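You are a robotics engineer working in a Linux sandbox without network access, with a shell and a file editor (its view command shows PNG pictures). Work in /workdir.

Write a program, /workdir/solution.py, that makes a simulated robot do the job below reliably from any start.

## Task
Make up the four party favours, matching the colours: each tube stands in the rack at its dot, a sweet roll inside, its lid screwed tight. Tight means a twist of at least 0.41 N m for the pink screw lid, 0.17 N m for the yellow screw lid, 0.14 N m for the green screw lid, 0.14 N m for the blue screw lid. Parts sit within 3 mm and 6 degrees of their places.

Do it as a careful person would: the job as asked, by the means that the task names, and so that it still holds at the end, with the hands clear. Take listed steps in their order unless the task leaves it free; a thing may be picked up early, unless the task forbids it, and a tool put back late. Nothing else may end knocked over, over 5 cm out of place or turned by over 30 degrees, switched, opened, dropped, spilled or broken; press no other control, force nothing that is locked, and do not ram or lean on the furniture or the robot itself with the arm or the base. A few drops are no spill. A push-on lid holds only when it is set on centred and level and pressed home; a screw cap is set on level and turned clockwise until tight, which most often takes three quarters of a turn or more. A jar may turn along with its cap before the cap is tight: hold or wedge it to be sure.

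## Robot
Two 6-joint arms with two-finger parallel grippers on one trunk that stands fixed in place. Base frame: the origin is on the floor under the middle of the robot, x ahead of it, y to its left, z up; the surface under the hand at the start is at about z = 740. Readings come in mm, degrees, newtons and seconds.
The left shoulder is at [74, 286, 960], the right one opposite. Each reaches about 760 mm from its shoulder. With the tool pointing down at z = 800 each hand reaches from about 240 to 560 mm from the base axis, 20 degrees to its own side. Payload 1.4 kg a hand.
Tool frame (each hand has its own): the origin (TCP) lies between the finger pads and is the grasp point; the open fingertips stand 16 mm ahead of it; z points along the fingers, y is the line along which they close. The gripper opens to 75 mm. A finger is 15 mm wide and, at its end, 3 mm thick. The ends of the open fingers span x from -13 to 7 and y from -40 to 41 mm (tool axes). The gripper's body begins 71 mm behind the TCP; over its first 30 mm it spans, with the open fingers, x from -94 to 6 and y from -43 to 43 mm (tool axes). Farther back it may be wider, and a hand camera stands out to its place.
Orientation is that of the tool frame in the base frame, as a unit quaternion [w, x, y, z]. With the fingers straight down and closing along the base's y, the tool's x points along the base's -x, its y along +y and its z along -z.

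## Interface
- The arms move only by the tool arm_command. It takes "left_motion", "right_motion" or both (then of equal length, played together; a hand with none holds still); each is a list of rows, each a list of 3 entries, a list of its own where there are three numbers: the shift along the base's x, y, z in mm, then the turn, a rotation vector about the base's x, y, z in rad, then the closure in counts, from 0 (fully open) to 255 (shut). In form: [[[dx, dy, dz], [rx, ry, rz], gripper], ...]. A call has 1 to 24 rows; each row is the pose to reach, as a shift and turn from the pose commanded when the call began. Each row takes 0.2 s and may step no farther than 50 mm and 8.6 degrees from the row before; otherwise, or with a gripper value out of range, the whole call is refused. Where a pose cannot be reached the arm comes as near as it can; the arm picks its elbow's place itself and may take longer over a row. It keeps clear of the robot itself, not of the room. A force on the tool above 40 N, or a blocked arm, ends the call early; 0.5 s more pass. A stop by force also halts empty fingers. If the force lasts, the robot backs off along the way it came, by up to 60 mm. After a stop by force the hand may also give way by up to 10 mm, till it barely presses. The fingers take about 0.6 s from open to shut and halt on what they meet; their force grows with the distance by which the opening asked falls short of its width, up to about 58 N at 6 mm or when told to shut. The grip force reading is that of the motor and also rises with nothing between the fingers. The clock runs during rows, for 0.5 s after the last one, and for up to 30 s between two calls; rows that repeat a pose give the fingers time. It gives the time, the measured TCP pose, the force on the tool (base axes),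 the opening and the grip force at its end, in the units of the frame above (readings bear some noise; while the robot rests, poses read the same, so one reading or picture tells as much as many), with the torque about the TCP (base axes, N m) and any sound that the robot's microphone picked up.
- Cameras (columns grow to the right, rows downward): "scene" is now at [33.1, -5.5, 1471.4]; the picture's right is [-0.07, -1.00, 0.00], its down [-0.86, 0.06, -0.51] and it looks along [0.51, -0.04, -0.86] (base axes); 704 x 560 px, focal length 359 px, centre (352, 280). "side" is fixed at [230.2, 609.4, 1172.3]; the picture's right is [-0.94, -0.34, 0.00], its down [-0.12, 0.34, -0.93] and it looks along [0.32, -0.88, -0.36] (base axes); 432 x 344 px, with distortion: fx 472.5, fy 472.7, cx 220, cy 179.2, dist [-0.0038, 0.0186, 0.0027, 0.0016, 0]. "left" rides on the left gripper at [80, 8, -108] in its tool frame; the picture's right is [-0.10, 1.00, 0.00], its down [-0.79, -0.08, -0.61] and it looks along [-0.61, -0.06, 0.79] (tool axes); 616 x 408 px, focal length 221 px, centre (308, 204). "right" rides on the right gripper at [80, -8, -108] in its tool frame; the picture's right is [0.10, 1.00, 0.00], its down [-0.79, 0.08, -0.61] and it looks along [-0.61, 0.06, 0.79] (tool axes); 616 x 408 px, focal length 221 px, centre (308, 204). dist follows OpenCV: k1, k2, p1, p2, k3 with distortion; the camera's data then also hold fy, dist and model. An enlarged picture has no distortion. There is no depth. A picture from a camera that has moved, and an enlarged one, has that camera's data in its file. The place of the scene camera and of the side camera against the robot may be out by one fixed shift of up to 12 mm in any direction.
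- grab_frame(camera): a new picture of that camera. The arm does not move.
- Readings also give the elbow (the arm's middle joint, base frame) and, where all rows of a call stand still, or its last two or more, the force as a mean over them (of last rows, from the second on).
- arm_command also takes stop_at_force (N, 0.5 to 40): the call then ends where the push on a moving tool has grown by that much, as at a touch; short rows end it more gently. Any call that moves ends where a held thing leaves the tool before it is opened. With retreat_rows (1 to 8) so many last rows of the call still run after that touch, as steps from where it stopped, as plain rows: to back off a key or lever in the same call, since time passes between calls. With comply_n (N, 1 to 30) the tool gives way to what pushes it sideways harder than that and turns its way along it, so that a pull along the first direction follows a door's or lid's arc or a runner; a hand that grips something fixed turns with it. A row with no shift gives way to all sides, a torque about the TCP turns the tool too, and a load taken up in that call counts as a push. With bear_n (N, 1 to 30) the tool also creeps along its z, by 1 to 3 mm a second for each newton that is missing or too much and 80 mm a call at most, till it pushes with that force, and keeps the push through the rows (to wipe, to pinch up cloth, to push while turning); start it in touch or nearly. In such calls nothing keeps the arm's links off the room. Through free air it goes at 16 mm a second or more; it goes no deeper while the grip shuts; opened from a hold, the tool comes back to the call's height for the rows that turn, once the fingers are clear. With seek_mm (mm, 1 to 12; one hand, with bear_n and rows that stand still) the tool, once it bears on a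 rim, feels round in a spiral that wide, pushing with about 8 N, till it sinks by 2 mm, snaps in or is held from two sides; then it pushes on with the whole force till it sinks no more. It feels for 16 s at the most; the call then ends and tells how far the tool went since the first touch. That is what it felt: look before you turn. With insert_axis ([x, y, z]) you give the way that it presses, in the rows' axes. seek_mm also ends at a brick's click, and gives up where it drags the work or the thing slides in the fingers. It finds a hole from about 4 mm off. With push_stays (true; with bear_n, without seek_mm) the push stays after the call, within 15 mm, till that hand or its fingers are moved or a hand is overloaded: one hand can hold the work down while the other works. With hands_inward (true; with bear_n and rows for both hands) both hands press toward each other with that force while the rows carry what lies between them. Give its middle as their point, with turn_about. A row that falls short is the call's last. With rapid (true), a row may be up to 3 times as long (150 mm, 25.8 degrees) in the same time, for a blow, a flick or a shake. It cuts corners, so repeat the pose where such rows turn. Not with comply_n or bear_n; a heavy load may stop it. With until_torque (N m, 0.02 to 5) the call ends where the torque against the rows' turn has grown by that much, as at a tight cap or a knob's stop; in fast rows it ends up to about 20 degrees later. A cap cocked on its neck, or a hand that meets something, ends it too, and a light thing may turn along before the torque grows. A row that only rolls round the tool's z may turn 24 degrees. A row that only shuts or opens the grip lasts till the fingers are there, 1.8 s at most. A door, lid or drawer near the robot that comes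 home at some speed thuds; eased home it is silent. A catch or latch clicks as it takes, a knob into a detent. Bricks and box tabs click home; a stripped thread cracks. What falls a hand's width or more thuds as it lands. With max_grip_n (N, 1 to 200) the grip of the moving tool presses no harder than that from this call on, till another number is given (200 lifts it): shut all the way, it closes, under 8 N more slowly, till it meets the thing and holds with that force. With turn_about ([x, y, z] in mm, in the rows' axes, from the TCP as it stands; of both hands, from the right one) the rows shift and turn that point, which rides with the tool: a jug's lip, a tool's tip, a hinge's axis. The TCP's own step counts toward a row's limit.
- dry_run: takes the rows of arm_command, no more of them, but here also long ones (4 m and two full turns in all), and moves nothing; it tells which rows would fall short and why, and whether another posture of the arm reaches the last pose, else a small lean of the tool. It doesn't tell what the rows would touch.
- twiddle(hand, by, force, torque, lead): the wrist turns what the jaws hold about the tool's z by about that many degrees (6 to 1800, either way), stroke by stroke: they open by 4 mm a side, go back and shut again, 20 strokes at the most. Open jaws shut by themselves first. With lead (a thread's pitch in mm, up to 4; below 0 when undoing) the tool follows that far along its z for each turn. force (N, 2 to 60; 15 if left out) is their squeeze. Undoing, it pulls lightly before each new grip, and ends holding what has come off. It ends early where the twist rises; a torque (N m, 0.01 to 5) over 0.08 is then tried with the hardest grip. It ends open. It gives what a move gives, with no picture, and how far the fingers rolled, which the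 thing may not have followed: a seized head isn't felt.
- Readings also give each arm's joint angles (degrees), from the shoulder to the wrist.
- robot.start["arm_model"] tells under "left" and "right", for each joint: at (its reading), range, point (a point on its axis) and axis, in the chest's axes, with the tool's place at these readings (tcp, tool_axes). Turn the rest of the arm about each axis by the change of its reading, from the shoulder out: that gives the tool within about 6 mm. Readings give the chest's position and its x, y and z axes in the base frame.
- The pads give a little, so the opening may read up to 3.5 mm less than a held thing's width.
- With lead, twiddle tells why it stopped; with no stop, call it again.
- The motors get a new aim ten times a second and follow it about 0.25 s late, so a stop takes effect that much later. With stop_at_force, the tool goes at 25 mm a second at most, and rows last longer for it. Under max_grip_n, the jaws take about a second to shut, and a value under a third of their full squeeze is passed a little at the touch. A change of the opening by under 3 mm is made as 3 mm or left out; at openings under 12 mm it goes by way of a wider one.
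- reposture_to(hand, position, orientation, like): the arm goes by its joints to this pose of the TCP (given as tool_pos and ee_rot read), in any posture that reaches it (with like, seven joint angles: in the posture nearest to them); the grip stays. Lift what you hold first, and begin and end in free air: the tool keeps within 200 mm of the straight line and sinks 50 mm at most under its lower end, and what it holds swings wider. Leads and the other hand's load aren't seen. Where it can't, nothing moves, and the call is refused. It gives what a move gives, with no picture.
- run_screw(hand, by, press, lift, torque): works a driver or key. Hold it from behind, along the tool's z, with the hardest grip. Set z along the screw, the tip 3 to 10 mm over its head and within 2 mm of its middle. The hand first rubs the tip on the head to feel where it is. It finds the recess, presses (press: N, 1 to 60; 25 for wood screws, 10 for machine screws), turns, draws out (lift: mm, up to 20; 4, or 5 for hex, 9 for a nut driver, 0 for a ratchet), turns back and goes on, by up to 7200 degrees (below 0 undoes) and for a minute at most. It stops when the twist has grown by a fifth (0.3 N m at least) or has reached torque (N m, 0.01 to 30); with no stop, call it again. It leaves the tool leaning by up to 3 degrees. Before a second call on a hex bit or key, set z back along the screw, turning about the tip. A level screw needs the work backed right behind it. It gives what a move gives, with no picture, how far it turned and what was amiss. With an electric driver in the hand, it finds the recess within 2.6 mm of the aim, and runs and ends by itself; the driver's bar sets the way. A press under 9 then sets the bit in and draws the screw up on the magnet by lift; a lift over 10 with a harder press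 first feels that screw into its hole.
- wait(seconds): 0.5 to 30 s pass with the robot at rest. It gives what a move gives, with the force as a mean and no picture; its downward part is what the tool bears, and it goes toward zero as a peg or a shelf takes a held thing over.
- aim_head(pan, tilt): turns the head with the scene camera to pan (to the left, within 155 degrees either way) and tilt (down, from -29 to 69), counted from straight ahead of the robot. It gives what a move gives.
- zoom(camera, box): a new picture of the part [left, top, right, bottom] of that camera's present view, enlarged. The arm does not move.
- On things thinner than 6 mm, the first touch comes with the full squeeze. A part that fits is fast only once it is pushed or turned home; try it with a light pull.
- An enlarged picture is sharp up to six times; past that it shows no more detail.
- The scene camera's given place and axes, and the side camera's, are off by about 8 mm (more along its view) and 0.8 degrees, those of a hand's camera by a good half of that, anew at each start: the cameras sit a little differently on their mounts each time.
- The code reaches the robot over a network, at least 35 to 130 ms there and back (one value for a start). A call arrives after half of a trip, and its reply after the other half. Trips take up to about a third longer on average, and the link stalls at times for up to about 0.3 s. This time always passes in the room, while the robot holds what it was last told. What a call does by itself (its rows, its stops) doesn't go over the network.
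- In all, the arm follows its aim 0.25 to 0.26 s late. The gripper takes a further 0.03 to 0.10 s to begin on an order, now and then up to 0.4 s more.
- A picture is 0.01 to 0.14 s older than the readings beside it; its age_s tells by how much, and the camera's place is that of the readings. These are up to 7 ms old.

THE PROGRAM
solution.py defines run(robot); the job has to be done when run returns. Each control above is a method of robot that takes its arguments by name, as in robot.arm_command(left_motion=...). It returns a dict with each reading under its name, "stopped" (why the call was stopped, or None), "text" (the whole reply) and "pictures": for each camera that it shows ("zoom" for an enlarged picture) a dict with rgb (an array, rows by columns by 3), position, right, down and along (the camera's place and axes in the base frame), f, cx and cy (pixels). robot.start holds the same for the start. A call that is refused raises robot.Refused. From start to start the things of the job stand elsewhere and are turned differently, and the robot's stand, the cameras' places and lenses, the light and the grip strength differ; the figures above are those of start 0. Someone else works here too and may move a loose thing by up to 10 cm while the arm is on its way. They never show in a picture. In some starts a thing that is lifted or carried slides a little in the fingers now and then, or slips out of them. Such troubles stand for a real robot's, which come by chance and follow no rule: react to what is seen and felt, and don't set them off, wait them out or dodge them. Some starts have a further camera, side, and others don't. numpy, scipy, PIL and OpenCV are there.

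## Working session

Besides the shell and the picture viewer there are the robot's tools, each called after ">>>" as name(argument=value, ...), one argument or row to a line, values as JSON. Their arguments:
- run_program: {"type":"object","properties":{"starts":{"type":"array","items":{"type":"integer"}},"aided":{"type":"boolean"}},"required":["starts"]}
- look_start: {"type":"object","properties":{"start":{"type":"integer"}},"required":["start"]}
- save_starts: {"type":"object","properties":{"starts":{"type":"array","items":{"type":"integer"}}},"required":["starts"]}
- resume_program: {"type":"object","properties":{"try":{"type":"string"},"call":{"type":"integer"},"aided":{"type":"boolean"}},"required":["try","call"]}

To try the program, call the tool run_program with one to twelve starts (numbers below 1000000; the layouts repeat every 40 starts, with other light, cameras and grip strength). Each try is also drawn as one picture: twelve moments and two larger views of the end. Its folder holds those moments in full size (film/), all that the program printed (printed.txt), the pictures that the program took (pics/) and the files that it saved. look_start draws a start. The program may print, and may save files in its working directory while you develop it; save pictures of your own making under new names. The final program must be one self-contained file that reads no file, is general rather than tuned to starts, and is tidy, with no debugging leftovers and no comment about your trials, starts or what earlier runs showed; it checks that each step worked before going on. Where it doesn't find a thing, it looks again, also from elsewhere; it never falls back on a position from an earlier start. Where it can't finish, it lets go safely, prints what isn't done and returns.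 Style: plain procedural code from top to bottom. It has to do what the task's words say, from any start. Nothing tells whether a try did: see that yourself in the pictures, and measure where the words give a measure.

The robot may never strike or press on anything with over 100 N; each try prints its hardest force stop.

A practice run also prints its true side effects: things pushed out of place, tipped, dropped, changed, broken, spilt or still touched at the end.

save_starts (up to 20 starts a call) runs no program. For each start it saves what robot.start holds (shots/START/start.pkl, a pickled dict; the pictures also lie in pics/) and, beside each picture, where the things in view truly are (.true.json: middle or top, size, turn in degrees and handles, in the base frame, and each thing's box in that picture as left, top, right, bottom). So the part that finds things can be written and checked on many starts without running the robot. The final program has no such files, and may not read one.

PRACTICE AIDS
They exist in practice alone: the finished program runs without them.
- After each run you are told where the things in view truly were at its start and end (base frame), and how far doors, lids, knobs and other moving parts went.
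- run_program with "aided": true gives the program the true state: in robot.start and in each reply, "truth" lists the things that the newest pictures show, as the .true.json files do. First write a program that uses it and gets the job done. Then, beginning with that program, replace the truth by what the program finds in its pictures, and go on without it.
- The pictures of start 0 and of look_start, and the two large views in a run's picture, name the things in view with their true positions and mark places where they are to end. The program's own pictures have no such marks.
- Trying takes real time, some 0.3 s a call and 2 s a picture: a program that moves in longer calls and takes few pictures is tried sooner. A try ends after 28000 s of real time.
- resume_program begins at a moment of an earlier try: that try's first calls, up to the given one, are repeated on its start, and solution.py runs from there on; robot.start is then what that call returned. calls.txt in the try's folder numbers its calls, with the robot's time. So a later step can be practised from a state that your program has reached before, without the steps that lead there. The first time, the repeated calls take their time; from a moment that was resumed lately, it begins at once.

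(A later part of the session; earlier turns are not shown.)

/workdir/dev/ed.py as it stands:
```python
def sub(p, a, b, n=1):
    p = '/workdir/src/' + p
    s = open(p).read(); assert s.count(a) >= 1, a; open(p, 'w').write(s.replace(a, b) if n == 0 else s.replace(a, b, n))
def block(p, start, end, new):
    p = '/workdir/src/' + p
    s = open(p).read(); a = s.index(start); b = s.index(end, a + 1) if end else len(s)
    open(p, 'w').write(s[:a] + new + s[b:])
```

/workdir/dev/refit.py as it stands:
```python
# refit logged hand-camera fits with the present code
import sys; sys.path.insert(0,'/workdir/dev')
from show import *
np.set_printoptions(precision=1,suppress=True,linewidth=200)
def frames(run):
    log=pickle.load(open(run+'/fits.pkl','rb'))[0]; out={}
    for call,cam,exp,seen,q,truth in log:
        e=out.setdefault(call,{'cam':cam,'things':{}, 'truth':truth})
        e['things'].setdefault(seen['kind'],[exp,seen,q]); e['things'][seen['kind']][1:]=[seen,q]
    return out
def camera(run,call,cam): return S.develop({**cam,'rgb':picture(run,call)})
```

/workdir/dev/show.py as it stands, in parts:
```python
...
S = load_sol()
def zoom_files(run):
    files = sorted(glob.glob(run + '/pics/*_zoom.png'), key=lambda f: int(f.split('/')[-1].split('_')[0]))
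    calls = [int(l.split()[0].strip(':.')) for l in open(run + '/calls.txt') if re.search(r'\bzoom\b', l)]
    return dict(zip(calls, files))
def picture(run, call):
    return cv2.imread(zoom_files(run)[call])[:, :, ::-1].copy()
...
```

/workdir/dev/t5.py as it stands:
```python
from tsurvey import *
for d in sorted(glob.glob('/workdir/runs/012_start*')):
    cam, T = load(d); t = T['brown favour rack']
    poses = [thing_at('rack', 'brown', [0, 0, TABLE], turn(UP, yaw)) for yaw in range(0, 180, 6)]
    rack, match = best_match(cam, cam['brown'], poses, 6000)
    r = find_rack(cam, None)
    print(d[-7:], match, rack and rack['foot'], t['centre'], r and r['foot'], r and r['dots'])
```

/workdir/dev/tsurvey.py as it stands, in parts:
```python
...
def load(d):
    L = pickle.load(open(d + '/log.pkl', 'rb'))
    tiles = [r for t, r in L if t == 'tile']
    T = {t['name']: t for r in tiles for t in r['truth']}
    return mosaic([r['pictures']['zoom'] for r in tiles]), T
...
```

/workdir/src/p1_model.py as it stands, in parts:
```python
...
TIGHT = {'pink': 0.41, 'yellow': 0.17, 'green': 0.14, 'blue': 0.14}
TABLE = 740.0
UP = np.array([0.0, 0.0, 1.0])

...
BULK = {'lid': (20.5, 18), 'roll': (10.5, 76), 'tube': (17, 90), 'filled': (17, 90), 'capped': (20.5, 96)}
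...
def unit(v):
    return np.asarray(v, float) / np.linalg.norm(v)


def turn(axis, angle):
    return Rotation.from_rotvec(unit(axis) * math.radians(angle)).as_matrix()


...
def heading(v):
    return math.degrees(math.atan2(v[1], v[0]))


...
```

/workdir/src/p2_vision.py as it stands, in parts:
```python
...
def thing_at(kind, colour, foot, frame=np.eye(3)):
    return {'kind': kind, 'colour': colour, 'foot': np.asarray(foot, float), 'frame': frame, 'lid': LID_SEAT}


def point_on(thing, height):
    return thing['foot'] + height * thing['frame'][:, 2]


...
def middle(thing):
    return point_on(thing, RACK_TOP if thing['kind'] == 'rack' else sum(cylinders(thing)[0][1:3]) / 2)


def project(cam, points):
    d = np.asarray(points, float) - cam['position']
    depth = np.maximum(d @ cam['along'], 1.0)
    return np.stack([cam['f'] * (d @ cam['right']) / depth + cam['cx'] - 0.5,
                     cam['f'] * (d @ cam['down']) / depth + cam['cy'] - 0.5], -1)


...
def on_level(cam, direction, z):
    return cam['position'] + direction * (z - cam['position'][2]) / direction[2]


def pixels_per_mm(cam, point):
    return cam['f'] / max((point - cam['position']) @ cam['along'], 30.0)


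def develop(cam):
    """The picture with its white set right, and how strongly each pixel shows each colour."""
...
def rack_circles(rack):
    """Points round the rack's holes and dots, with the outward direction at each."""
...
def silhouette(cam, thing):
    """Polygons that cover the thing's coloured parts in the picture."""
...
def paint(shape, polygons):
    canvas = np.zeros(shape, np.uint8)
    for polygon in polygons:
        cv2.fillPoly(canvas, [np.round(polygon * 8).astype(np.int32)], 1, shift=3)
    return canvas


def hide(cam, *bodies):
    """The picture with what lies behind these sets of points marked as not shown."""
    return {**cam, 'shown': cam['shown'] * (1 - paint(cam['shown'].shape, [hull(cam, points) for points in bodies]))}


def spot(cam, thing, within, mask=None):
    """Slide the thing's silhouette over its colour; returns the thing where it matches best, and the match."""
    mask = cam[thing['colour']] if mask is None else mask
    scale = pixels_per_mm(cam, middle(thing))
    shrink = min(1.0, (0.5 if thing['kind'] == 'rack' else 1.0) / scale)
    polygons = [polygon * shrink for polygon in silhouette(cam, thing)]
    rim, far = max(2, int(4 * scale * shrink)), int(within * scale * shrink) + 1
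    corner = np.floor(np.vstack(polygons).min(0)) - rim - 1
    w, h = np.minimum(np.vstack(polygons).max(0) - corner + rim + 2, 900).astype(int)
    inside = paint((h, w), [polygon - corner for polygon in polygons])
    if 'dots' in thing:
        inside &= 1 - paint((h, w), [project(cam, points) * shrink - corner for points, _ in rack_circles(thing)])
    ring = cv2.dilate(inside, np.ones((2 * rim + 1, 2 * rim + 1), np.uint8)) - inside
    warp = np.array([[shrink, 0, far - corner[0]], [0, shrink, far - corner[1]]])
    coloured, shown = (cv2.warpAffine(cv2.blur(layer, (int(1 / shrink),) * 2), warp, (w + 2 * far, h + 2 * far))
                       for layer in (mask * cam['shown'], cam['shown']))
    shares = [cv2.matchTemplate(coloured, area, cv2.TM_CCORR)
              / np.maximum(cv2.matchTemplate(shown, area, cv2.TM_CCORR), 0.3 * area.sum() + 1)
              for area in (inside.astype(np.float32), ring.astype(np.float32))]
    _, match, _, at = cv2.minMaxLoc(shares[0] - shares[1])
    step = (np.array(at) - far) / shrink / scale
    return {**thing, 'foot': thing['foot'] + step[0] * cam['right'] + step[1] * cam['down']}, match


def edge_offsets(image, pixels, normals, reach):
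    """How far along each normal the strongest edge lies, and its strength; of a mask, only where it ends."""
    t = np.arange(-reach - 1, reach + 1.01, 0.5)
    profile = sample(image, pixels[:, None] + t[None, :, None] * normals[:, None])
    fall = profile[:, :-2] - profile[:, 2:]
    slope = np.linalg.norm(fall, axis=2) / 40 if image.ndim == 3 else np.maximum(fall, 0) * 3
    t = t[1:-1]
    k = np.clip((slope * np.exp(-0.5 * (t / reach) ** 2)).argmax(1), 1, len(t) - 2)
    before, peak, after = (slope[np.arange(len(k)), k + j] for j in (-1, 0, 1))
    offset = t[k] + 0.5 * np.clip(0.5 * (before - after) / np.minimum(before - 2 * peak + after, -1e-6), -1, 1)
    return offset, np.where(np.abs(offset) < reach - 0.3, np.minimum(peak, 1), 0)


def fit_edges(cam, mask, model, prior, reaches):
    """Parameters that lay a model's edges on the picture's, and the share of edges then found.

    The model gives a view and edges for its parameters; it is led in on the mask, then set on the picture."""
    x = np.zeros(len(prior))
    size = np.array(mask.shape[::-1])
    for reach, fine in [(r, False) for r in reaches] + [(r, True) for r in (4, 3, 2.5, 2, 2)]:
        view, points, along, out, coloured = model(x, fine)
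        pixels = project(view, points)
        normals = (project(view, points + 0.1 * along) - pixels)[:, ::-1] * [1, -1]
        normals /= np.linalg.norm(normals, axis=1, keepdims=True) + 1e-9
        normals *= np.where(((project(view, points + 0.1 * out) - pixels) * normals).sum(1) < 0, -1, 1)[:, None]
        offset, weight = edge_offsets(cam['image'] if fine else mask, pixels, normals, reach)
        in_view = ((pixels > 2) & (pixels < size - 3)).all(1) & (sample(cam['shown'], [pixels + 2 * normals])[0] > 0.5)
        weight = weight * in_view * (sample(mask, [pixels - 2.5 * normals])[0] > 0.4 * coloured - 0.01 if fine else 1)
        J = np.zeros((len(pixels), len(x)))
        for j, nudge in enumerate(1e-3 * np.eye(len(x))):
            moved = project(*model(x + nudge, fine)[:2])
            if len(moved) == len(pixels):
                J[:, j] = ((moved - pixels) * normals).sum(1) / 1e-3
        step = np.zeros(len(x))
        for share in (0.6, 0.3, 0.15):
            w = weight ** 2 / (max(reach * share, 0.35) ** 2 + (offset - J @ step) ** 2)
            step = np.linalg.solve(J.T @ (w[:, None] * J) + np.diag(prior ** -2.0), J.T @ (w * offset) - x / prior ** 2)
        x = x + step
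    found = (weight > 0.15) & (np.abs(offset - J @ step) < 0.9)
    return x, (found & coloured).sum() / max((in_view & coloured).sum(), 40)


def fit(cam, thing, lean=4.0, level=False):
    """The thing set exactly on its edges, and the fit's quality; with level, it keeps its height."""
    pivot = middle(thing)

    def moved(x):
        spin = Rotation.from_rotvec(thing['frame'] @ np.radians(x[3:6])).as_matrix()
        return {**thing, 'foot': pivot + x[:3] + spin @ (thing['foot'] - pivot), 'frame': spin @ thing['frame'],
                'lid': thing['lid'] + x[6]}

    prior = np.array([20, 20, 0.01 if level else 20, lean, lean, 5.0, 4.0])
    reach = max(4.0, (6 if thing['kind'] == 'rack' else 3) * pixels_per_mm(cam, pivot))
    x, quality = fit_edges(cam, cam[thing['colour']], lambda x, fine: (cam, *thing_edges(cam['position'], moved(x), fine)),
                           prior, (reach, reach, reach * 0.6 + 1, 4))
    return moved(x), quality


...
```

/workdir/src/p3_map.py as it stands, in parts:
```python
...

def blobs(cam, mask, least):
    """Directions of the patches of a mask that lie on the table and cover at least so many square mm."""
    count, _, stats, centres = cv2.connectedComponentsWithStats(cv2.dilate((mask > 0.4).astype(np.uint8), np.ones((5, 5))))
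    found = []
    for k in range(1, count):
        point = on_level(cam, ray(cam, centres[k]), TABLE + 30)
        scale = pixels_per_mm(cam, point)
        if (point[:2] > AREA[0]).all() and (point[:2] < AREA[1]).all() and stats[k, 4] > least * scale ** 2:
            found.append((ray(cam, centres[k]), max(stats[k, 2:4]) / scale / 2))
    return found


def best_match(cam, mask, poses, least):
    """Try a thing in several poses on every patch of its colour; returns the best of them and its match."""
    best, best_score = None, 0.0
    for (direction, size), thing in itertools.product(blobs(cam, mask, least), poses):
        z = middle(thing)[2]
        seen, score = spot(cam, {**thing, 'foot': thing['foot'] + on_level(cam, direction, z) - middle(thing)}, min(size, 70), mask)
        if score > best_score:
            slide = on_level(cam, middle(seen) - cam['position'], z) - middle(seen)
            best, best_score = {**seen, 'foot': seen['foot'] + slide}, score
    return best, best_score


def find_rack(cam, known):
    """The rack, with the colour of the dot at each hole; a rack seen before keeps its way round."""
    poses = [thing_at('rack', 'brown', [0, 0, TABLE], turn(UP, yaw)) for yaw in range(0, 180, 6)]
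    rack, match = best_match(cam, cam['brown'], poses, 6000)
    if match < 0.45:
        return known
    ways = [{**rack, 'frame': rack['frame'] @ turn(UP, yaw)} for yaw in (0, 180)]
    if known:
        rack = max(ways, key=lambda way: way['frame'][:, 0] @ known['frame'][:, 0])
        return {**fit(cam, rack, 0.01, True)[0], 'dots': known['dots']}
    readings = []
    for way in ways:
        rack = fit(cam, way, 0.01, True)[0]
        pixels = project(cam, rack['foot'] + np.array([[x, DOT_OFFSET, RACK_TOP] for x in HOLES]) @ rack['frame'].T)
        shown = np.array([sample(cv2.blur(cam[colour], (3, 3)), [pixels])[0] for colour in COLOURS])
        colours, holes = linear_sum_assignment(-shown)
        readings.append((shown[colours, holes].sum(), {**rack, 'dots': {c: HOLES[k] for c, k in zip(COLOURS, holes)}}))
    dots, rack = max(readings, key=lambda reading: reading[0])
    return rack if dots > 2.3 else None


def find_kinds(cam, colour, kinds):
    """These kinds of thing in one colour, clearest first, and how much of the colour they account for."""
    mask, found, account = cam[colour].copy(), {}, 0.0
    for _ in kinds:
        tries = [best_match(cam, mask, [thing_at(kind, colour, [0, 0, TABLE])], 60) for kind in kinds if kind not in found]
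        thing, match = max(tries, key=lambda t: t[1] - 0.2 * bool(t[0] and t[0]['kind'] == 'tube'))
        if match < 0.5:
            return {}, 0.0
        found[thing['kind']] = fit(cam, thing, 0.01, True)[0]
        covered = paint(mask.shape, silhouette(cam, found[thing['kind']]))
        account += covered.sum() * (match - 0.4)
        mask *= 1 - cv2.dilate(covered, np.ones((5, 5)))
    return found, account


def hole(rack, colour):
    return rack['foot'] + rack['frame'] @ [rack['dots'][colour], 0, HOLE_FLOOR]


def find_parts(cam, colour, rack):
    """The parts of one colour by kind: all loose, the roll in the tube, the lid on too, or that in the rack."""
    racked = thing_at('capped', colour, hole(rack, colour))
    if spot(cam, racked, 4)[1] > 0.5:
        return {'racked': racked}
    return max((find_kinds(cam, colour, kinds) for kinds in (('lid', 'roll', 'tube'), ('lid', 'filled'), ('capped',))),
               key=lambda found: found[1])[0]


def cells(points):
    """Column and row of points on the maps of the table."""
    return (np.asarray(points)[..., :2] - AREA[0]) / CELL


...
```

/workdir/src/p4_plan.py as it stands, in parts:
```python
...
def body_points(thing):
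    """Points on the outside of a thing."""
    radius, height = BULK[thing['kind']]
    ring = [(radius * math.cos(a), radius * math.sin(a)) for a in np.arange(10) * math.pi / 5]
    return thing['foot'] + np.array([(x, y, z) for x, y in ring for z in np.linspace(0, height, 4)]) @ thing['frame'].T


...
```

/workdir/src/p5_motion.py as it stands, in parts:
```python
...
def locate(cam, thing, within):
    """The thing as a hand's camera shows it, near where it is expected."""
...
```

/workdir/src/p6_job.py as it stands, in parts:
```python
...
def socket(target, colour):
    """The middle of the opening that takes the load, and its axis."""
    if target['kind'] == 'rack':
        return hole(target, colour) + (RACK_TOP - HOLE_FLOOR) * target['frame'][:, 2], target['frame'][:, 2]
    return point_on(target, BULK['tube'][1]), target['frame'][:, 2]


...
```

View /workdir/dev/m.png

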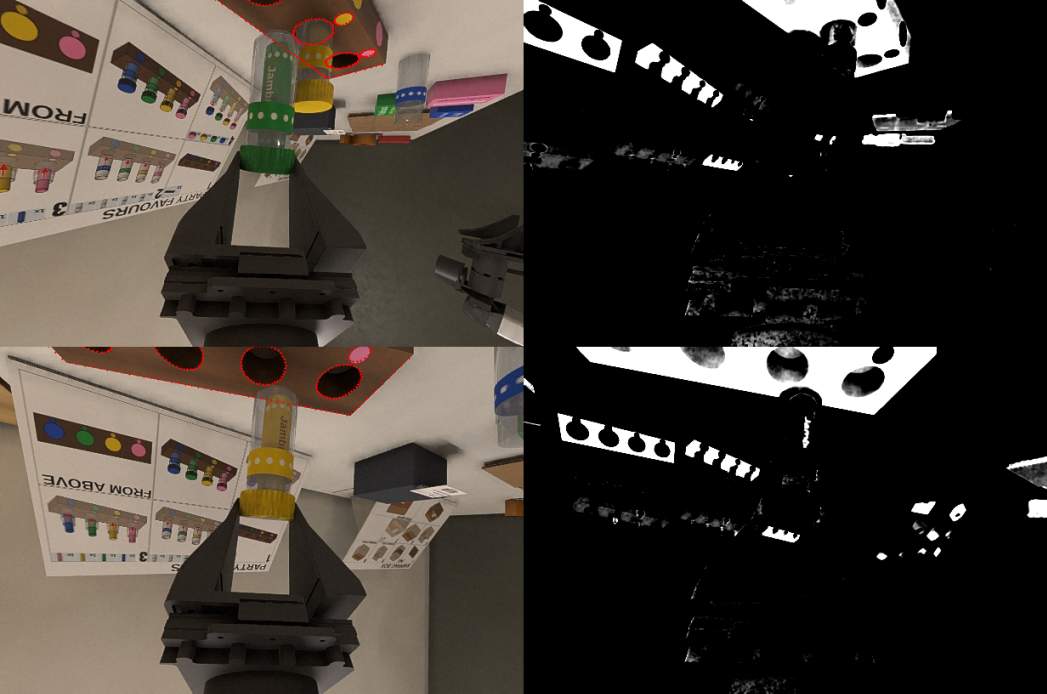

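```bash
cd /workdir/dev && python3 - <<'E'
from ed import *
block('p2_vision.py','def spot(','def edge_offsets(','''def spot(cam, thing, within, mask=None):
    """Slide the thing's silhouette over its colour; returns the thing where it matches best, and the match.

    That is done in a view that faces the thing squarely, or the rack's top."""
    mask = cam[thing['colour']] if mask is None else mask
    flat, sight = thing['kind'] == 'rack', middle(thing) - cam['position']
    along = -thing['frame'][:, 2] if flat else unit(sight)
    right = unit(cam['right'] - (cam['right'] @ along) * along)
    scale = 0.5 if flat else 1.0
    view = {'position': cam['position'], 'along': along, 'right': right, 'down': np.cross(along, right),
            'f': scale * sight @ along, 'cx': 0.5, 'cy': 0.5}
    polygons = silhouette(view, thing)
    rim, far = int(4 * scale), int(within * scale) + 1
    corner = np.floor(np.vstack(polygons).min(0)) - rim - 1
    w, h = np.minimum(np.vstack(polygons).max(0) - corner + rim + 2, 500).astype(int)
    inside = paint((h, w), [polygon - corner for polygon in polygons])
    if 'dots' in thing:
        inside &= 1 - paint((h, w), [project(view, points) - corner for points, _ in rack_circles(thing)])
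    ring = cv2.dilate(inside, np.ones((2 * rim + 1, 2 * rim + 1), np.uint8)) - inside
    grid = np.stack(np.meshgrid(np.arange(-far, w + far), np.arange(-far, h + far)), -1) + corner
    pixels = project(cam, cam['position'] + view['f'] * along + grid @ [right, view['down']]).astype(np.float32)
    shown, coloured = (cv2.remap(layer, pixels, None, cv2.INTER_LINEAR) for layer in (cam['shown'], mask))
    shares = []
    for area in (inside.astype(np.float32), ring.astype(np.float32)):
        in_view = cv2.matchTemplate(shown, area, cv2.TM_CCORR)
        least = max(0.6 * in_view[far, far], 0.08 * area.sum() + 1)
        shares.append(cv2.matchTemplate(coloured * shown, area, cv2.TM_CCORR) / np.maximum(in_view, least))
    _, match, _, at = cv2.minMaxLoc(shares[0] - shares[1])
    return {**thing, 'foot': thing['foot'] + (np.array(at) - far) @ [right, view['down']] / scale}, match


''')
E
cat > t3.py <<'E'
from refit import *
import time
rng=np.random.default_rng(0)
S.require=lambda c,t: None if c else print('!',end='')
for run in ('018_start46','015_start2','015_start0'):
  run='/workdir/runs/'+run; F=frames(run); n=0
  for call,e in F.items():
    if 'rack' in e['things'] and n<9:
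        n+=1
        cam=camera(run,call,e['cam']); load,ql=S.fit(cam,e['things']['capped'][1])
        cam2=S.hide(cam,S.body_points(load)); res=[]; ref=S.fit(cam2,S.spot(cam2,e['things']['rack'][1],8)[0])[0]; m0=S.socket(ref,load['colour'])[0]
        for k in range(6):
            exp={**ref,'frame':S.turn(rng.normal(0,1,3),2.5)@ref['frame']}; exp['foot']=exp['foot']+m0-S.socket(exp,load['colour'])[0]+rng.normal(0,[8,8,5],3)
            s=S.locate(cam2,exp,25); m=S.spot(cam2,s,4)[1]
            res.append('%.1f'%np.linalg.norm(S.socket(s,load['colour'])[0]-m0))
        print(call,load['foot']-m0,'m%.2f q%.2f'%(S.spot(cam2,ref,4)[1],S.fit(cam2,ref)[1]),*res)
E
python3 t3.py; python3 t5.py | cut -c1-110
```

```text
522 [-10.8   8.4  29.4] m0.66 q0.98 0.0 0.0 0.0 0.0 0.0 0.0
525 [ 0.9  0.5 13.7] m0.65 q0.85 0.0 0.0 0.0 0.0 0.0 0.0
527 [0.8 0.1 4.9] m0.65 q0.79 0.0 0.0 0.0 0.0 0.0 0.0
529 [-0.5  0.3  0.9] m0.65 q0.75 0.0 0.0 0.0 0.0 0.0 0.0
531 [0.5 0.8 7.9] m0.66 q0.81 0.0 0.0 0.0 0.0 0.0 0.0
533 [-0.5 -0.7  3.6] m0.63 q0.79 0.0 0.0 0.0 0.0 0.0 0.0
535 [ 0.6 -1.2 -3.7] m0.63 q0.79 0.0 0.0 0.0 0.0 0.0 0.0
537 [ -0.4  -1.6 -22.8] m0.62 q0.78 0.0 0.0 0.0 0.0 0.0 0.0
780 [-10.2   9.3  33.8] m0.53 q0.71 0.1 0.0 0.1 0.0 0.1 0.0
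196 [-4.5  2.2 28.7] m0.63 q0.90 0.0 0.2 0.0 0.0 0.0 0.1
200 [-0.3 -1.3  9.1] m0.67 q0.82 0.1 0.0 0.1 0.0 0.1 0.1
205 [1.5 1.6 2.8] m0.66 q0.80 0.0 0.0 0.0 0.0 0.1 0.0
210 [ 1.5 -1.8  1.3] m0.66 q0.78 0.0 0.1 0.0 0.1 0.0 0.0
213 [ 0.3 -0.   1.6] m0.67 q0.82 0.2 66.6 0.1 0.1 0.1 0.2
215 [-2.2  1.2 -2.7] m0.67 q0.81 0.1 0.1 0.0 0.1 0.0 0.1
217 [-0.1 -0.2  3.5] m0.67 q0.81 0.1 0.1 0.2 0.1 0.0 0.1
222 [ 6.6 -5.8  1. ] m0.69 q0.85 0.1 0.0 0.0 0.0 0.0 0.0
227 [-1.  -2.4  2.4] m0.68 q0.81 0.1 0.9 0.2 0.9 0.2 0.0
527 [-1.9  1.3 29.3] m0.77 q0.87 0.0 0.0 0.0 0.0 0.0 0.0
551 [-1.2  1.2 29.3] m0.78 q0.87 0.0 0.0 0.0 0.0 0.0 0.0
715 [ 2.6 -6.  28.7] m0.67 q0.88 0.0 0.0 0.0 0.0 0.0 0.0
720 [-0.1 -0.1  9.9] m0.72 q0.90 0.0 0.0 0.0 0.0 0.0 0.0
723 [0.2 1.  2.8] m0.73 q0.88 0.0 0.0 0.0 0.0 0.0 0.0
725 [0.  0.5 2.9] m0.73 q0.89 0.0 0.0 0.0 0.0 0.0 0.0
727 [-0.1  0.4 -4.5] m0.76 q0.89 0.0 0.0 0.0 0.0 0.0 0.0
729 [ -0.3   0.2 -25.2] m0.78 q0.88 0.0 0.0 0.0 0.0 0.0 0.0
908 [-1.4  1.5 29.5] m0.76 q0.92 0.0 0.1 0.0 0.1 0.0 0.0
start10 0.7649396061897278 [ 470.4 -134.2  740. ] [478.0, -142.0, 757.0] [ 470.4 -133.9  740. ] {'pink': -99.0
start13 0.8584375977516174 [649.6  21.6 740. ] [646.0, 41.0, 757.0] [648.5  20.8 740. ] {'pink': -99.0, 'yello
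start18 0.777590274810791 [512.3  12.3 740. ] [513.0, 17.0, 757.0] [511.9  10.8 740. ] {'pink': -99.0, 'yellow
_start2 0.6504818201065063 [626.7  41.5 740. ] [626.0, 9.0, 757.0] [625.   41.1 740. ] {'pink': -99.0, 'yellow
start24 0.7706885933876038 [ 518.  -227.4  740. ] [538.0, -231.0, 757.0] [ 517.1 -229.7  740. ] {'pink': -99.0
start27 0.7563979625701904 [685.1 -52.6 740. ] [699.0, -47.0, 757.0] [684.3 -52.1 740. ] {'pink': -99.0, 'yell
start35 0.6917362213134766 [ 483.3 -148.3  740. ] [507.0, -151.0, 757.0] [ 480.5 -152.   740. ] {'pink': -99.0
_start6 0.7561858296394348 [ 657.5 -129.   740. ] [665.0, -114.0, 757.0] [ 657. -128.  740.] {'pink': -99.0, '
```

```bash
cd /workdir/dev && cat > e2.py <<'E'
from ed import *
f='p2_vision.py'
sub(f,"def point_on(",'''def upright(thing):
    return thing['frame'][2, 2] > 0.8


def lying(kind, colour, yaw, place=np.zeros(2)):
    """A thing on its side with its middle over a place, pointing towards yaw."""
    frame = turn(UP, yaw) @ turn([0, 1, 0], 87.5 if kind == 'capped' else 90)
    radius, height = BULK[kind]
    return thing_at(kind, colour, [*place[:2], TABLE + radius - 1.5 * (kind == 'capped')] - frame[:, 2] * height / 2, frame)


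def point_on(''')
sub(f,"    return x, (found & coloured).sum() / max((in_view & coloured).sum(), 40)",
"    shares = [(found & edges).sum() / max((in_view & edges).sum(), 40) for edges in (coloured, ~coloured)]\n    return x, shares[0] * (1 + 0.4 * shares[1])")
sub(f,"prior = np.array([20, 20, 0.01 if level else 20, lean, lean, 5.0, 4.0])","prior = np.array([20, 20, 0.01 if level else 20, *np.where(np.abs(thing['frame'][2]) > 0.9, 6.0, lean), 4.0])")
f='p3_map.py'
block(f,'def find_kinds(','def hole(','''def find_kinds(cam, colour, kinds, yaws):
    """These kinds of thing in one colour, standing or lying at the yaws, and how much of the colour they account for."""
    mask, found, account = cam[colour] * cam['shown'], {}, 0.0
    for _ in kinds:
        tries = []
        for kind in set(kinds) - set(found):
            for poses in ([thing_at(kind, colour, [0, 0, TABLE])], [lying(kind, colour, yaw) for yaw in yaws]):
                thing, match = best_match(cam, mask, poses, 60)
                if match > 0.42:
                    ways = [thing] if upright(thing) else [thing, end_for_end(thing)]
                    thing, quality = max((fit(cam, way, 0.01, True) for way in ways), key=lambda way: way[1])
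                    match = spot(cam, thing, 2, mask)[1]
                    tries.append((match + 0.3 * min(quality, 0.8) - 0.2 * (kind == 'tube') - 0.08 * (not upright(thing)), match, quality, thing))
        tries = [entry for entry in tries if entry[1] > 0.45 and entry[2] > 0.25]
        if not tries:
            return {}, 0.0
        _, match, quality, thing = max(tries, key=lambda entry: entry[0])
        found[thing['kind']] = {**thing, 'mq': (match, quality)}
        covered = paint(mask.shape, silhouette(cam, thing))
        account += (covered * (mask - 0.45)).sum() / pixels_per_mm(cam, middle(thing)) ** 2
        mask = mask * (1 - cv2.dilate(covered, np.ones((5, 5))))
    return found, account


''')
sub('p2_vision.py',"def project(",'''def end_for_end(thing):
    """A lying thing turned round about its coloured middle."""
    spin = turn(UP, 180)
    return {**thing, 'foot': middle(thing) + spin @ (thing['foot'] - middle(thing)), 'frame': spin @ thing['frame']}


def project(''')
E
python3 e2.py; cat > sv.py <<'E'
# scene pictures of a run
from show import *
import json, time
np.set_printoptions(precision=1,suppress=True,linewidth=200)
def part(run,call):
    f=zoom_files(run)[call]; j=json.load(open(f[:-4]+'.json')); return f,j
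def mosaic(run,calls):
    parts=[]
    for c in calls:
        f,j=part(run,c); parts.append({**{k:np.array(j[k],float) for k in ('position','right','down','along','f','cx','cy')},'rgb':picture(run,c)})
    a=parts[0]; h,w=a['rgb'].shape[:2]
    W=int(max(a['cx']-p['cx'] for p in parts)+w); H=int(max(a['cy']-p['cy'] for p in parts)+h)
    rgb=np.zeros((H,W,3),np.uint8)
    for p in parts: cv2.warpAffine(p['rgb'],np.array([[1,0,a['cx']-p['cx']],[0,1,a['cy']-p['cy']]]),(W,H),rgb,borderMode=cv2.BORDER_TRANSPARENT)
    return S.develop({**a,'rgb':rgb})
def tell(P): return ' '.join('%s%s%s m%.2f q%.2f'%(k,'' if S.upright(t) else '/%d'%S.heading(t['frame'][:,2]),S.point_on(t,S.BULK[t['kind']][1]/2)[:2].astype(int),*t.get('mq',(0,0))) for k,t in P.items())
if __name__=='__main__':
    run='/workdir/runs/018_start46'; print(part(run,208)[1])
E
python3 sv.py
```

```text
{'position': [32.0, -0.2, 1470.2], 'right': [-0.0016, -1.0, 0.0], 'down': [-0.8656, 0.0014, -0.5007], 'along': [0.5007, -0.0008, -0.8656], 'f': 803.2, 'cx': 444.6, 'cy': 278.4, 'age_s': 0.033}
```

```bash
cd /workdir/dev && cat > t8.py <<'E'
from sv import *
run='/workdir/runs/018_start46'
for calls,cols in (((11,12),S.COLOURS),((53,54),['pink']),((95,96),['pink']),((208,209),['pink']),((600,601),['pink','green'])):
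    if calls[0]==600: calls=(588,589)
    if calls[0] not in zoom_files(run): print(calls,'no'); continue
    cam=mosaic(run,calls)
    for c in cols:
        for kinds in (('lid', 'roll', 'tube'), ('lid', 'filled'), ('capped',)):
            t0=time.time(); P,a=S.find_kinds(cam,c,kinds,range(0,360,15)); print(calls,c,'%.0f'%a,tell(P),'%.1fs'%(time.time()-t0))
E
python3 t8.py
```

```text
(11, 12) pink 1553 lid[ 497 -165] m0.94 q0.79 roll[ 534 -224] m0.91 q0.76 tube[393  10] m0.81 q0.94 2.7s
(11, 12) pink 1055 lid[ 497 -165] m0.94 q0.79 filled/-22[ 553 -239] m0.59 q0.33 1.5s
(11, 12) pink 140 capped/-14[ 459 -154] m0.51 q0.31 0.9s
(11, 12) yellow 1284 lid[483 -24] m0.90 q0.96 roll[ 385 -236] m0.81 q0.68 tube[534 139] m0.78 q0.97 5.1s
(11, 12) yellow 0  3.3s
(11, 12) yellow 95 capped/0[446 -23] m0.49 q0.34 1.5s
(11, 12) green 1526 lid[ 463 -257] m0.92 q1.00 roll[549 -59] m0.91 q0.77 tube[416 120] m0.83 q0.96 2.4s
(11, 12) green 1172 lid[ 463 -257] m0.92 q1.00 filled[555 -60] m0.70 q0.25 1.5s
(11, 12) green 171 capped/-32[ 429 -235] m0.51 q0.33 0.8s
(11, 12) blue 1436 lid[ 423 -141] m0.91 q0.99 roll[ 520 -290] m0.83 q0.76 tube[555  82] m0.81 q1.00 2.2s
(11, 12) blue 0  1.5s
(11, 12) blue 128 capped/-28[ 391 -125] m0.49 q0.31 0.8s
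(53, 54) pink 1163 lid[ 497 -165] m0.94 q0.84 roll[394  13] m0.65 q0.53 tube/-66[610  -4] m0.53 q0.29 2.3s
(53, 54) pink 1100 lid[ 497 -165] m0.94 q0.84 filled[393  10] m0.70 q0.80 1.5s
(53, 54) pink 144 capped/-14[ 458 -154] m0.52 q0.33 0.7s
(95, 96) pink 1770 lid[438  15] m0.55 q0.40 tube[393  11] m0.68 q1.09 roll/-1[455 195] m0.46 q0.60 2.2s
(95, 96) pink 0  1.1s
(95, 96) pink 951 capped[393  11] m0.84 q1.13 0.6s
(208, 209) pink 1458 tube/-58[ 466 -152] m0.66 q0.91 lid/20[ 449 -129] m0.56 q0.30 roll/0[455 196] m0.47 q0.57 2.6s
(208, 209) pink 607 filled/-54[ 444 -116] m0.57 q0.52 lid/119[ 470 -158] m0.60 q0.56 1.2s
(208, 209) pink 921 capped/-56[ 451 -128] m0.74 q0.84 0.6s
(588, 589) pink 1446 tube/-58[ 466 -152] m0.68 q0.88 lid/19[ 450 -129] m0.57 q0.33 roll/0[455 196] m0.47 q0.60 2.9s
(588, 589) pink 0  1.6s
(588, 589) pink 907 capped/-56[ 450 -128] m0.74 q0.84 0.7s
(588, 589) green 1846 lid[ 463 -257] m0.93 q1.00 tube[416 120] m0.74 q0.91 roll/89[547 289] m0.47 q0.34 2.1s
(588, 589) green 1073 lid[ 463 -257] m0.93 q1.00 filled[416 120] m0.66 q0.93 1.3s
(588, 589) green 177 capped/-32[ 429 -236] m0.52 q0.34 0.6s
```

```bash
cd /workdir/dev && cat > e3.py <<'E'
from ed import *
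f='p3_map.py'
block(f,'def best_match(','def find_rack(','''def best_match(cam, patch, poses):
    """Try a thing in several poses on a patch of its colour; returns the best of them and its match."""
    direction, size = patch
    tries = []
    for thing in poses:
        start = thing['foot'] + on_level(cam, direction, middle(thing)[2]) - middle(thing)
        seen, match = spot(cam, {**thing, 'foot': start}, min(size, 70))
        slide = on_level(cam, middle(seen) - cam['position'], middle(thing)[2]) - middle(seen)
        tries.append(({**seen, 'foot': seen['foot'] + slide}, match))
    return max(tries, key=lambda result: result[1])


''')
sub(f,"    rack, match = best_match(cam, cam['brown'], poses, 6000)\n","    rack, match = max((best_match(cam, patch, poses) for patch in patches(cam, 'brown', 6000)),\n                      key=lambda result: result[1], default=(None, 0))\n")
sub(f,"def blobs(cam, mask, least):\n    \"\"\"Directions of the patches of a mask that lie on the table and cover at least so many square mm.\"\"\"\n    count, _, stats, centres = cv2.connectedComponentsWithStats(cv2.dilate((mask > 0.4).astype(np.uint8), np.ones((5, 5))))",
"def patches(cam, colour, least):\n    \"\"\"Direction and size of each patch of a colour that lies on the table and covers so many square mm.\"\"\"\n    mask = cv2.dilate((cam[colour] > 0.4).astype(np.uint8), np.ones((5, 5)))\n    count, _, stats, centres = cv2.connectedComponentsWithStats(mask)")
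block(f,'def find_kinds(','def hole(','''def candidates(cam, colour, kinds, fallen):
    """What each patch of a colour may be, with how well that is borne out and the pixels it covers."""
    found = []
    for patch, kind in itertools.product(patches(cam, colour, 200), kinds):
        groups = [[thing_at(kind, colour, [0, 0, TABLE])]]
        if fallen:
            groups.append([lying(kind, colour, yaw) for yaw in range(0, 180 if kind in ('lid', 'roll', 'tube') else 360, 15)])
        for poses in groups:
            thing, match = best_match(cam, patch, poses)
            if match > 0.4:
                ways = [thing, end_for_end(thing)] if kind == 'tube' and not upright(thing) else [thing]
                thing, quality = max((fit(cam, way, 0.01, True) for way in ways), key=lambda way: way[1])
                trust = spot(cam, thing, 2)[1] * min(quality, 1)
                if trust > 0.2:
                    found.append({**thing, 'trust': trust, 'covers': paint(cam['shown'].shape, silhouette(cam, thing)) > 0})
    return found


''')
block(f,'def find_parts(','def cells(','''def find_parts(cam, colour, rack, stages, fallen):
    """The parts of one colour by kind, at the stage that accounts best for the picture."""
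    racked = thing_at('capped', colour, hole(rack, colour))
    if spot(cam, racked, 4)[1] > 0.5:
        return {'racked': racked}
    found = candidates(cam, colour, set(sum(stages, ())), fallen)
    best, best_worth = {}, 0.0
    for kinds in stages:
        for parts in itertools.product(*([thing for thing in found if thing['kind'] == kind] for kind in kinds)):
            worth = sum(thing['covers'].sum() * (thing['trust'] - 0.35) for thing in parts)
            worth -= sum((a['covers'] & b['covers']).sum() for a, b in itertools.combinations(parts, 2))
            if worth > best_worth:
                best, best_worth = {thing['kind']: thing for thing in parts}, worth
    if not fallen and min([thing['trust'] for thing in best.values()] or [0]) < 0.45:
        return find_parts(cam, colour, rack, stages, True)
    return best


''')
f='p2_vision.py'
sub(f,"def spot(cam, thing, within, mask=None):","def spot(cam, thing, within):")
sub(f,"    mask = cam[thing['colour']] if mask is None else mask\n","")
sub(f,"for layer in (cam['shown'], mask))","for layer in (cam['shown'], cam[thing['colour']]))")
sub('p1_model.py',"TABLE = 740.0\n","# The loose things of one colour at first, once the roll is in, and once the lid is on.\nSTAGES = (('lid', 'roll', 'tube'), ('lid', 'filled'), ('capped',))\nTABLE = 740.0\n")
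E
python3 e3.py; sed -i "s/' m%.2f q%.2f'/XX/; s/%s%s%s m%.2f q%.2f/%s%s%s t%.2f/; s/\*t.get('mq',(0,0))/t.get('trust',1)/" sv.py; cat > t8.py <<'E'
from sv import *
run='/workdir/runs/018_start46'; rack=None
for calls,cols in (((11,12),S.COLOURS),((53,54),['pink']),((95,96),['pink']),((208,209),['pink']),((588,589),S.COLOURS)):
    cam=mosaic(run,calls); rack=S.find_rack(cam,rack)
    for c in cols:
        for fallen in (False,True):
            t0=time.time(); P=S.find_parts(cam,c,rack,S.STAGES,fallen); print(calls,c,tell(P),'%.1fs'%(time.time()-t0))
for n in range(41,46):
    run=f'/workdir/runs/018_start{n}'; z=sorted(zoom_files(run)); calls=[c for c in z if c>10][:2]
    if n==45: calls=[13,14]
    cam=mosaic(run,calls); rack=S.find_rack(cam,None); print(n,rack['foot'])
    for c in S.COLOURS: print('  ',c,tell(S.find_parts(cam,c,rack,S.STAGES,True)))
E
python3 t8.py
```

```text
(11, 12) pink lid[ 497 -165] t0.74 roll[ 534 -224] t0.69 tube[393  10] t0.76 0.4s
(11, 12) pink lid[ 497 -165] t0.74 roll[ 534 -224] t0.69 tube[393  10] t0.76 3.1s
(11, 12) yellow lid[483 -24] t0.86 roll[ 385 -236] t0.55 tube[534 139] t0.75 0.3s
(11, 12) yellow lid[483 -24] t0.86 roll[ 385 -236] t0.55 tube[534 139] t0.75 2.1s
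(11, 12) green lid[ 463 -257] t0.92 roll[549 -59] t0.70 tube[416 120] t0.80 0.4s
(11, 12) green lid[ 463 -257] t0.92 roll[549 -59] t0.70 tube[416 120] t0.80 2.7s
(11, 12) blue lid[ 423 -141] t0.90 roll[ 520 -290] t0.63 tube[555  82] t0.80 0.4s
(11, 12) blue lid[ 423 -141] t0.90 roll[ 520 -290] t0.63 tube[555  82] t0.80 2.6s
(53, 54) pink lid[ 497 -165] t0.79 filled[393  10] t0.56 0.4s
(53, 54) pink lid[ 497 -165] t0.79 filled[393  10] t0.56 2.6s
(95, 96) pink capped[393  11] t0.84 0.3s
(95, 96) pink capped[393  11] t0.84 1.9s
(208, 209) pink capped/-56[ 451 -128] t0.62 2.0s
(208, 209) pink capped/-56[ 451 -128] t0.62 1.6s
(588, 589) pink capped/-56[ 450 -128] t0.62 1.8s
(588, 589) pink capped/-56[ 450 -128] t0.62 1.7s
(588, 589) yellow racked[653 -71] t1.00 0.0s
(588, 589) yellow racked[653 -71] t1.00 0.0s
(588, 589) green lid[ 463 -257] t0.93 filled[416 120] t0.62 0.4s
(588, 589) green lid[ 463 -257] t0.93 filled[416 120] t0.62 2.2s
(588, 589) blue lid[ 419 -145] t0.75 roll[ 519 -290] t0.63 tube[555  82] t0.82 0.4s
(588, 589) blue lid[ 419 -145] t0.75 roll[ 519 -290] t0.63 tube[555  82] t0.82 2.7s
41 [613.1  35.6 740. ]
   pink lid[508 -30] t0.84 roll[ 505 -180] t0.91 tube[449 142] t0.87
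   yellow lid[458  47] t0.89 roll[ 477 -128] t0.83 tube[526 212] t0.77
   green lid[433 -28] t0.90 roll[ 533 -114] t0.91 tube[387 115] t0.80
   blue lid[365  32] t0.94 roll[ 368 -132] t0.85 tube[519 136] t0.80
42 [605.8   6.  740. ]
   pink lid[527   1] t0.84 roll[ 411 -166] t0.85 tube[389  81] t0.76
   yellow lid[459 -35] t0.51 roll[ 348 -177] t0.75 tube[589 230] t0.71
   green lid[335 -47] t0.90 roll[407 -35] t0.80 tube[499 159] t0.76
   blue lid[401 151] t0.91 roll[ 310 -119] t0.51 tube[465  89] t0.58
43 [584.1 -57.9 740. ]
   pink lid[ 480 -121] t0.59 roll[ 534 -227] t0.68 tube[319  74] t0.57
   yellow lid[473  37] t0.67 roll[ 391 -168] t0.56 tube[429 139] t0.50
   green lid[ 337 -100] t0.91 roll[ 497 -187] t0.69 tube[298 173] t0.50
   blue lid[464 -36] t0.86 roll[ 367 -214] t0.43 tube[396  81] t0.48
44 [571.  -27.7 740. ]
   pink lid[ 432 -118] t0.81 roll[358 -86] t0.64 tube[343 136] t0.67
   yellow lid[463  39] t0.85 roll[ 333 -169] t0.58 tube[498 253] t0.65
   green lid[284 -80] t0.92 roll[ 450 -202] t0.62 tube[433 282] t0.72
   blue lid[313  65] t0.87 roll[ 494 -111] t0.63 tube[333  -7] t0.52
45 [525.9 -94.2 740. ]
   pink lid[ 410 -118] t0.63 roll[ 426 -253] t0.81 tube[316  71] t0.68
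   yellow lid[422 -46] t0.62 roll[ 313 -167] t0.75 tube[345 156] t0.61
   green lid[416  32] t0.91 roll[ 393 -170] t0.88 tube[274 136] t0.66
   blue lid[285 -40] t0.61 roll[ 264 -160] t0.72 tube[466  97] t0.63
```

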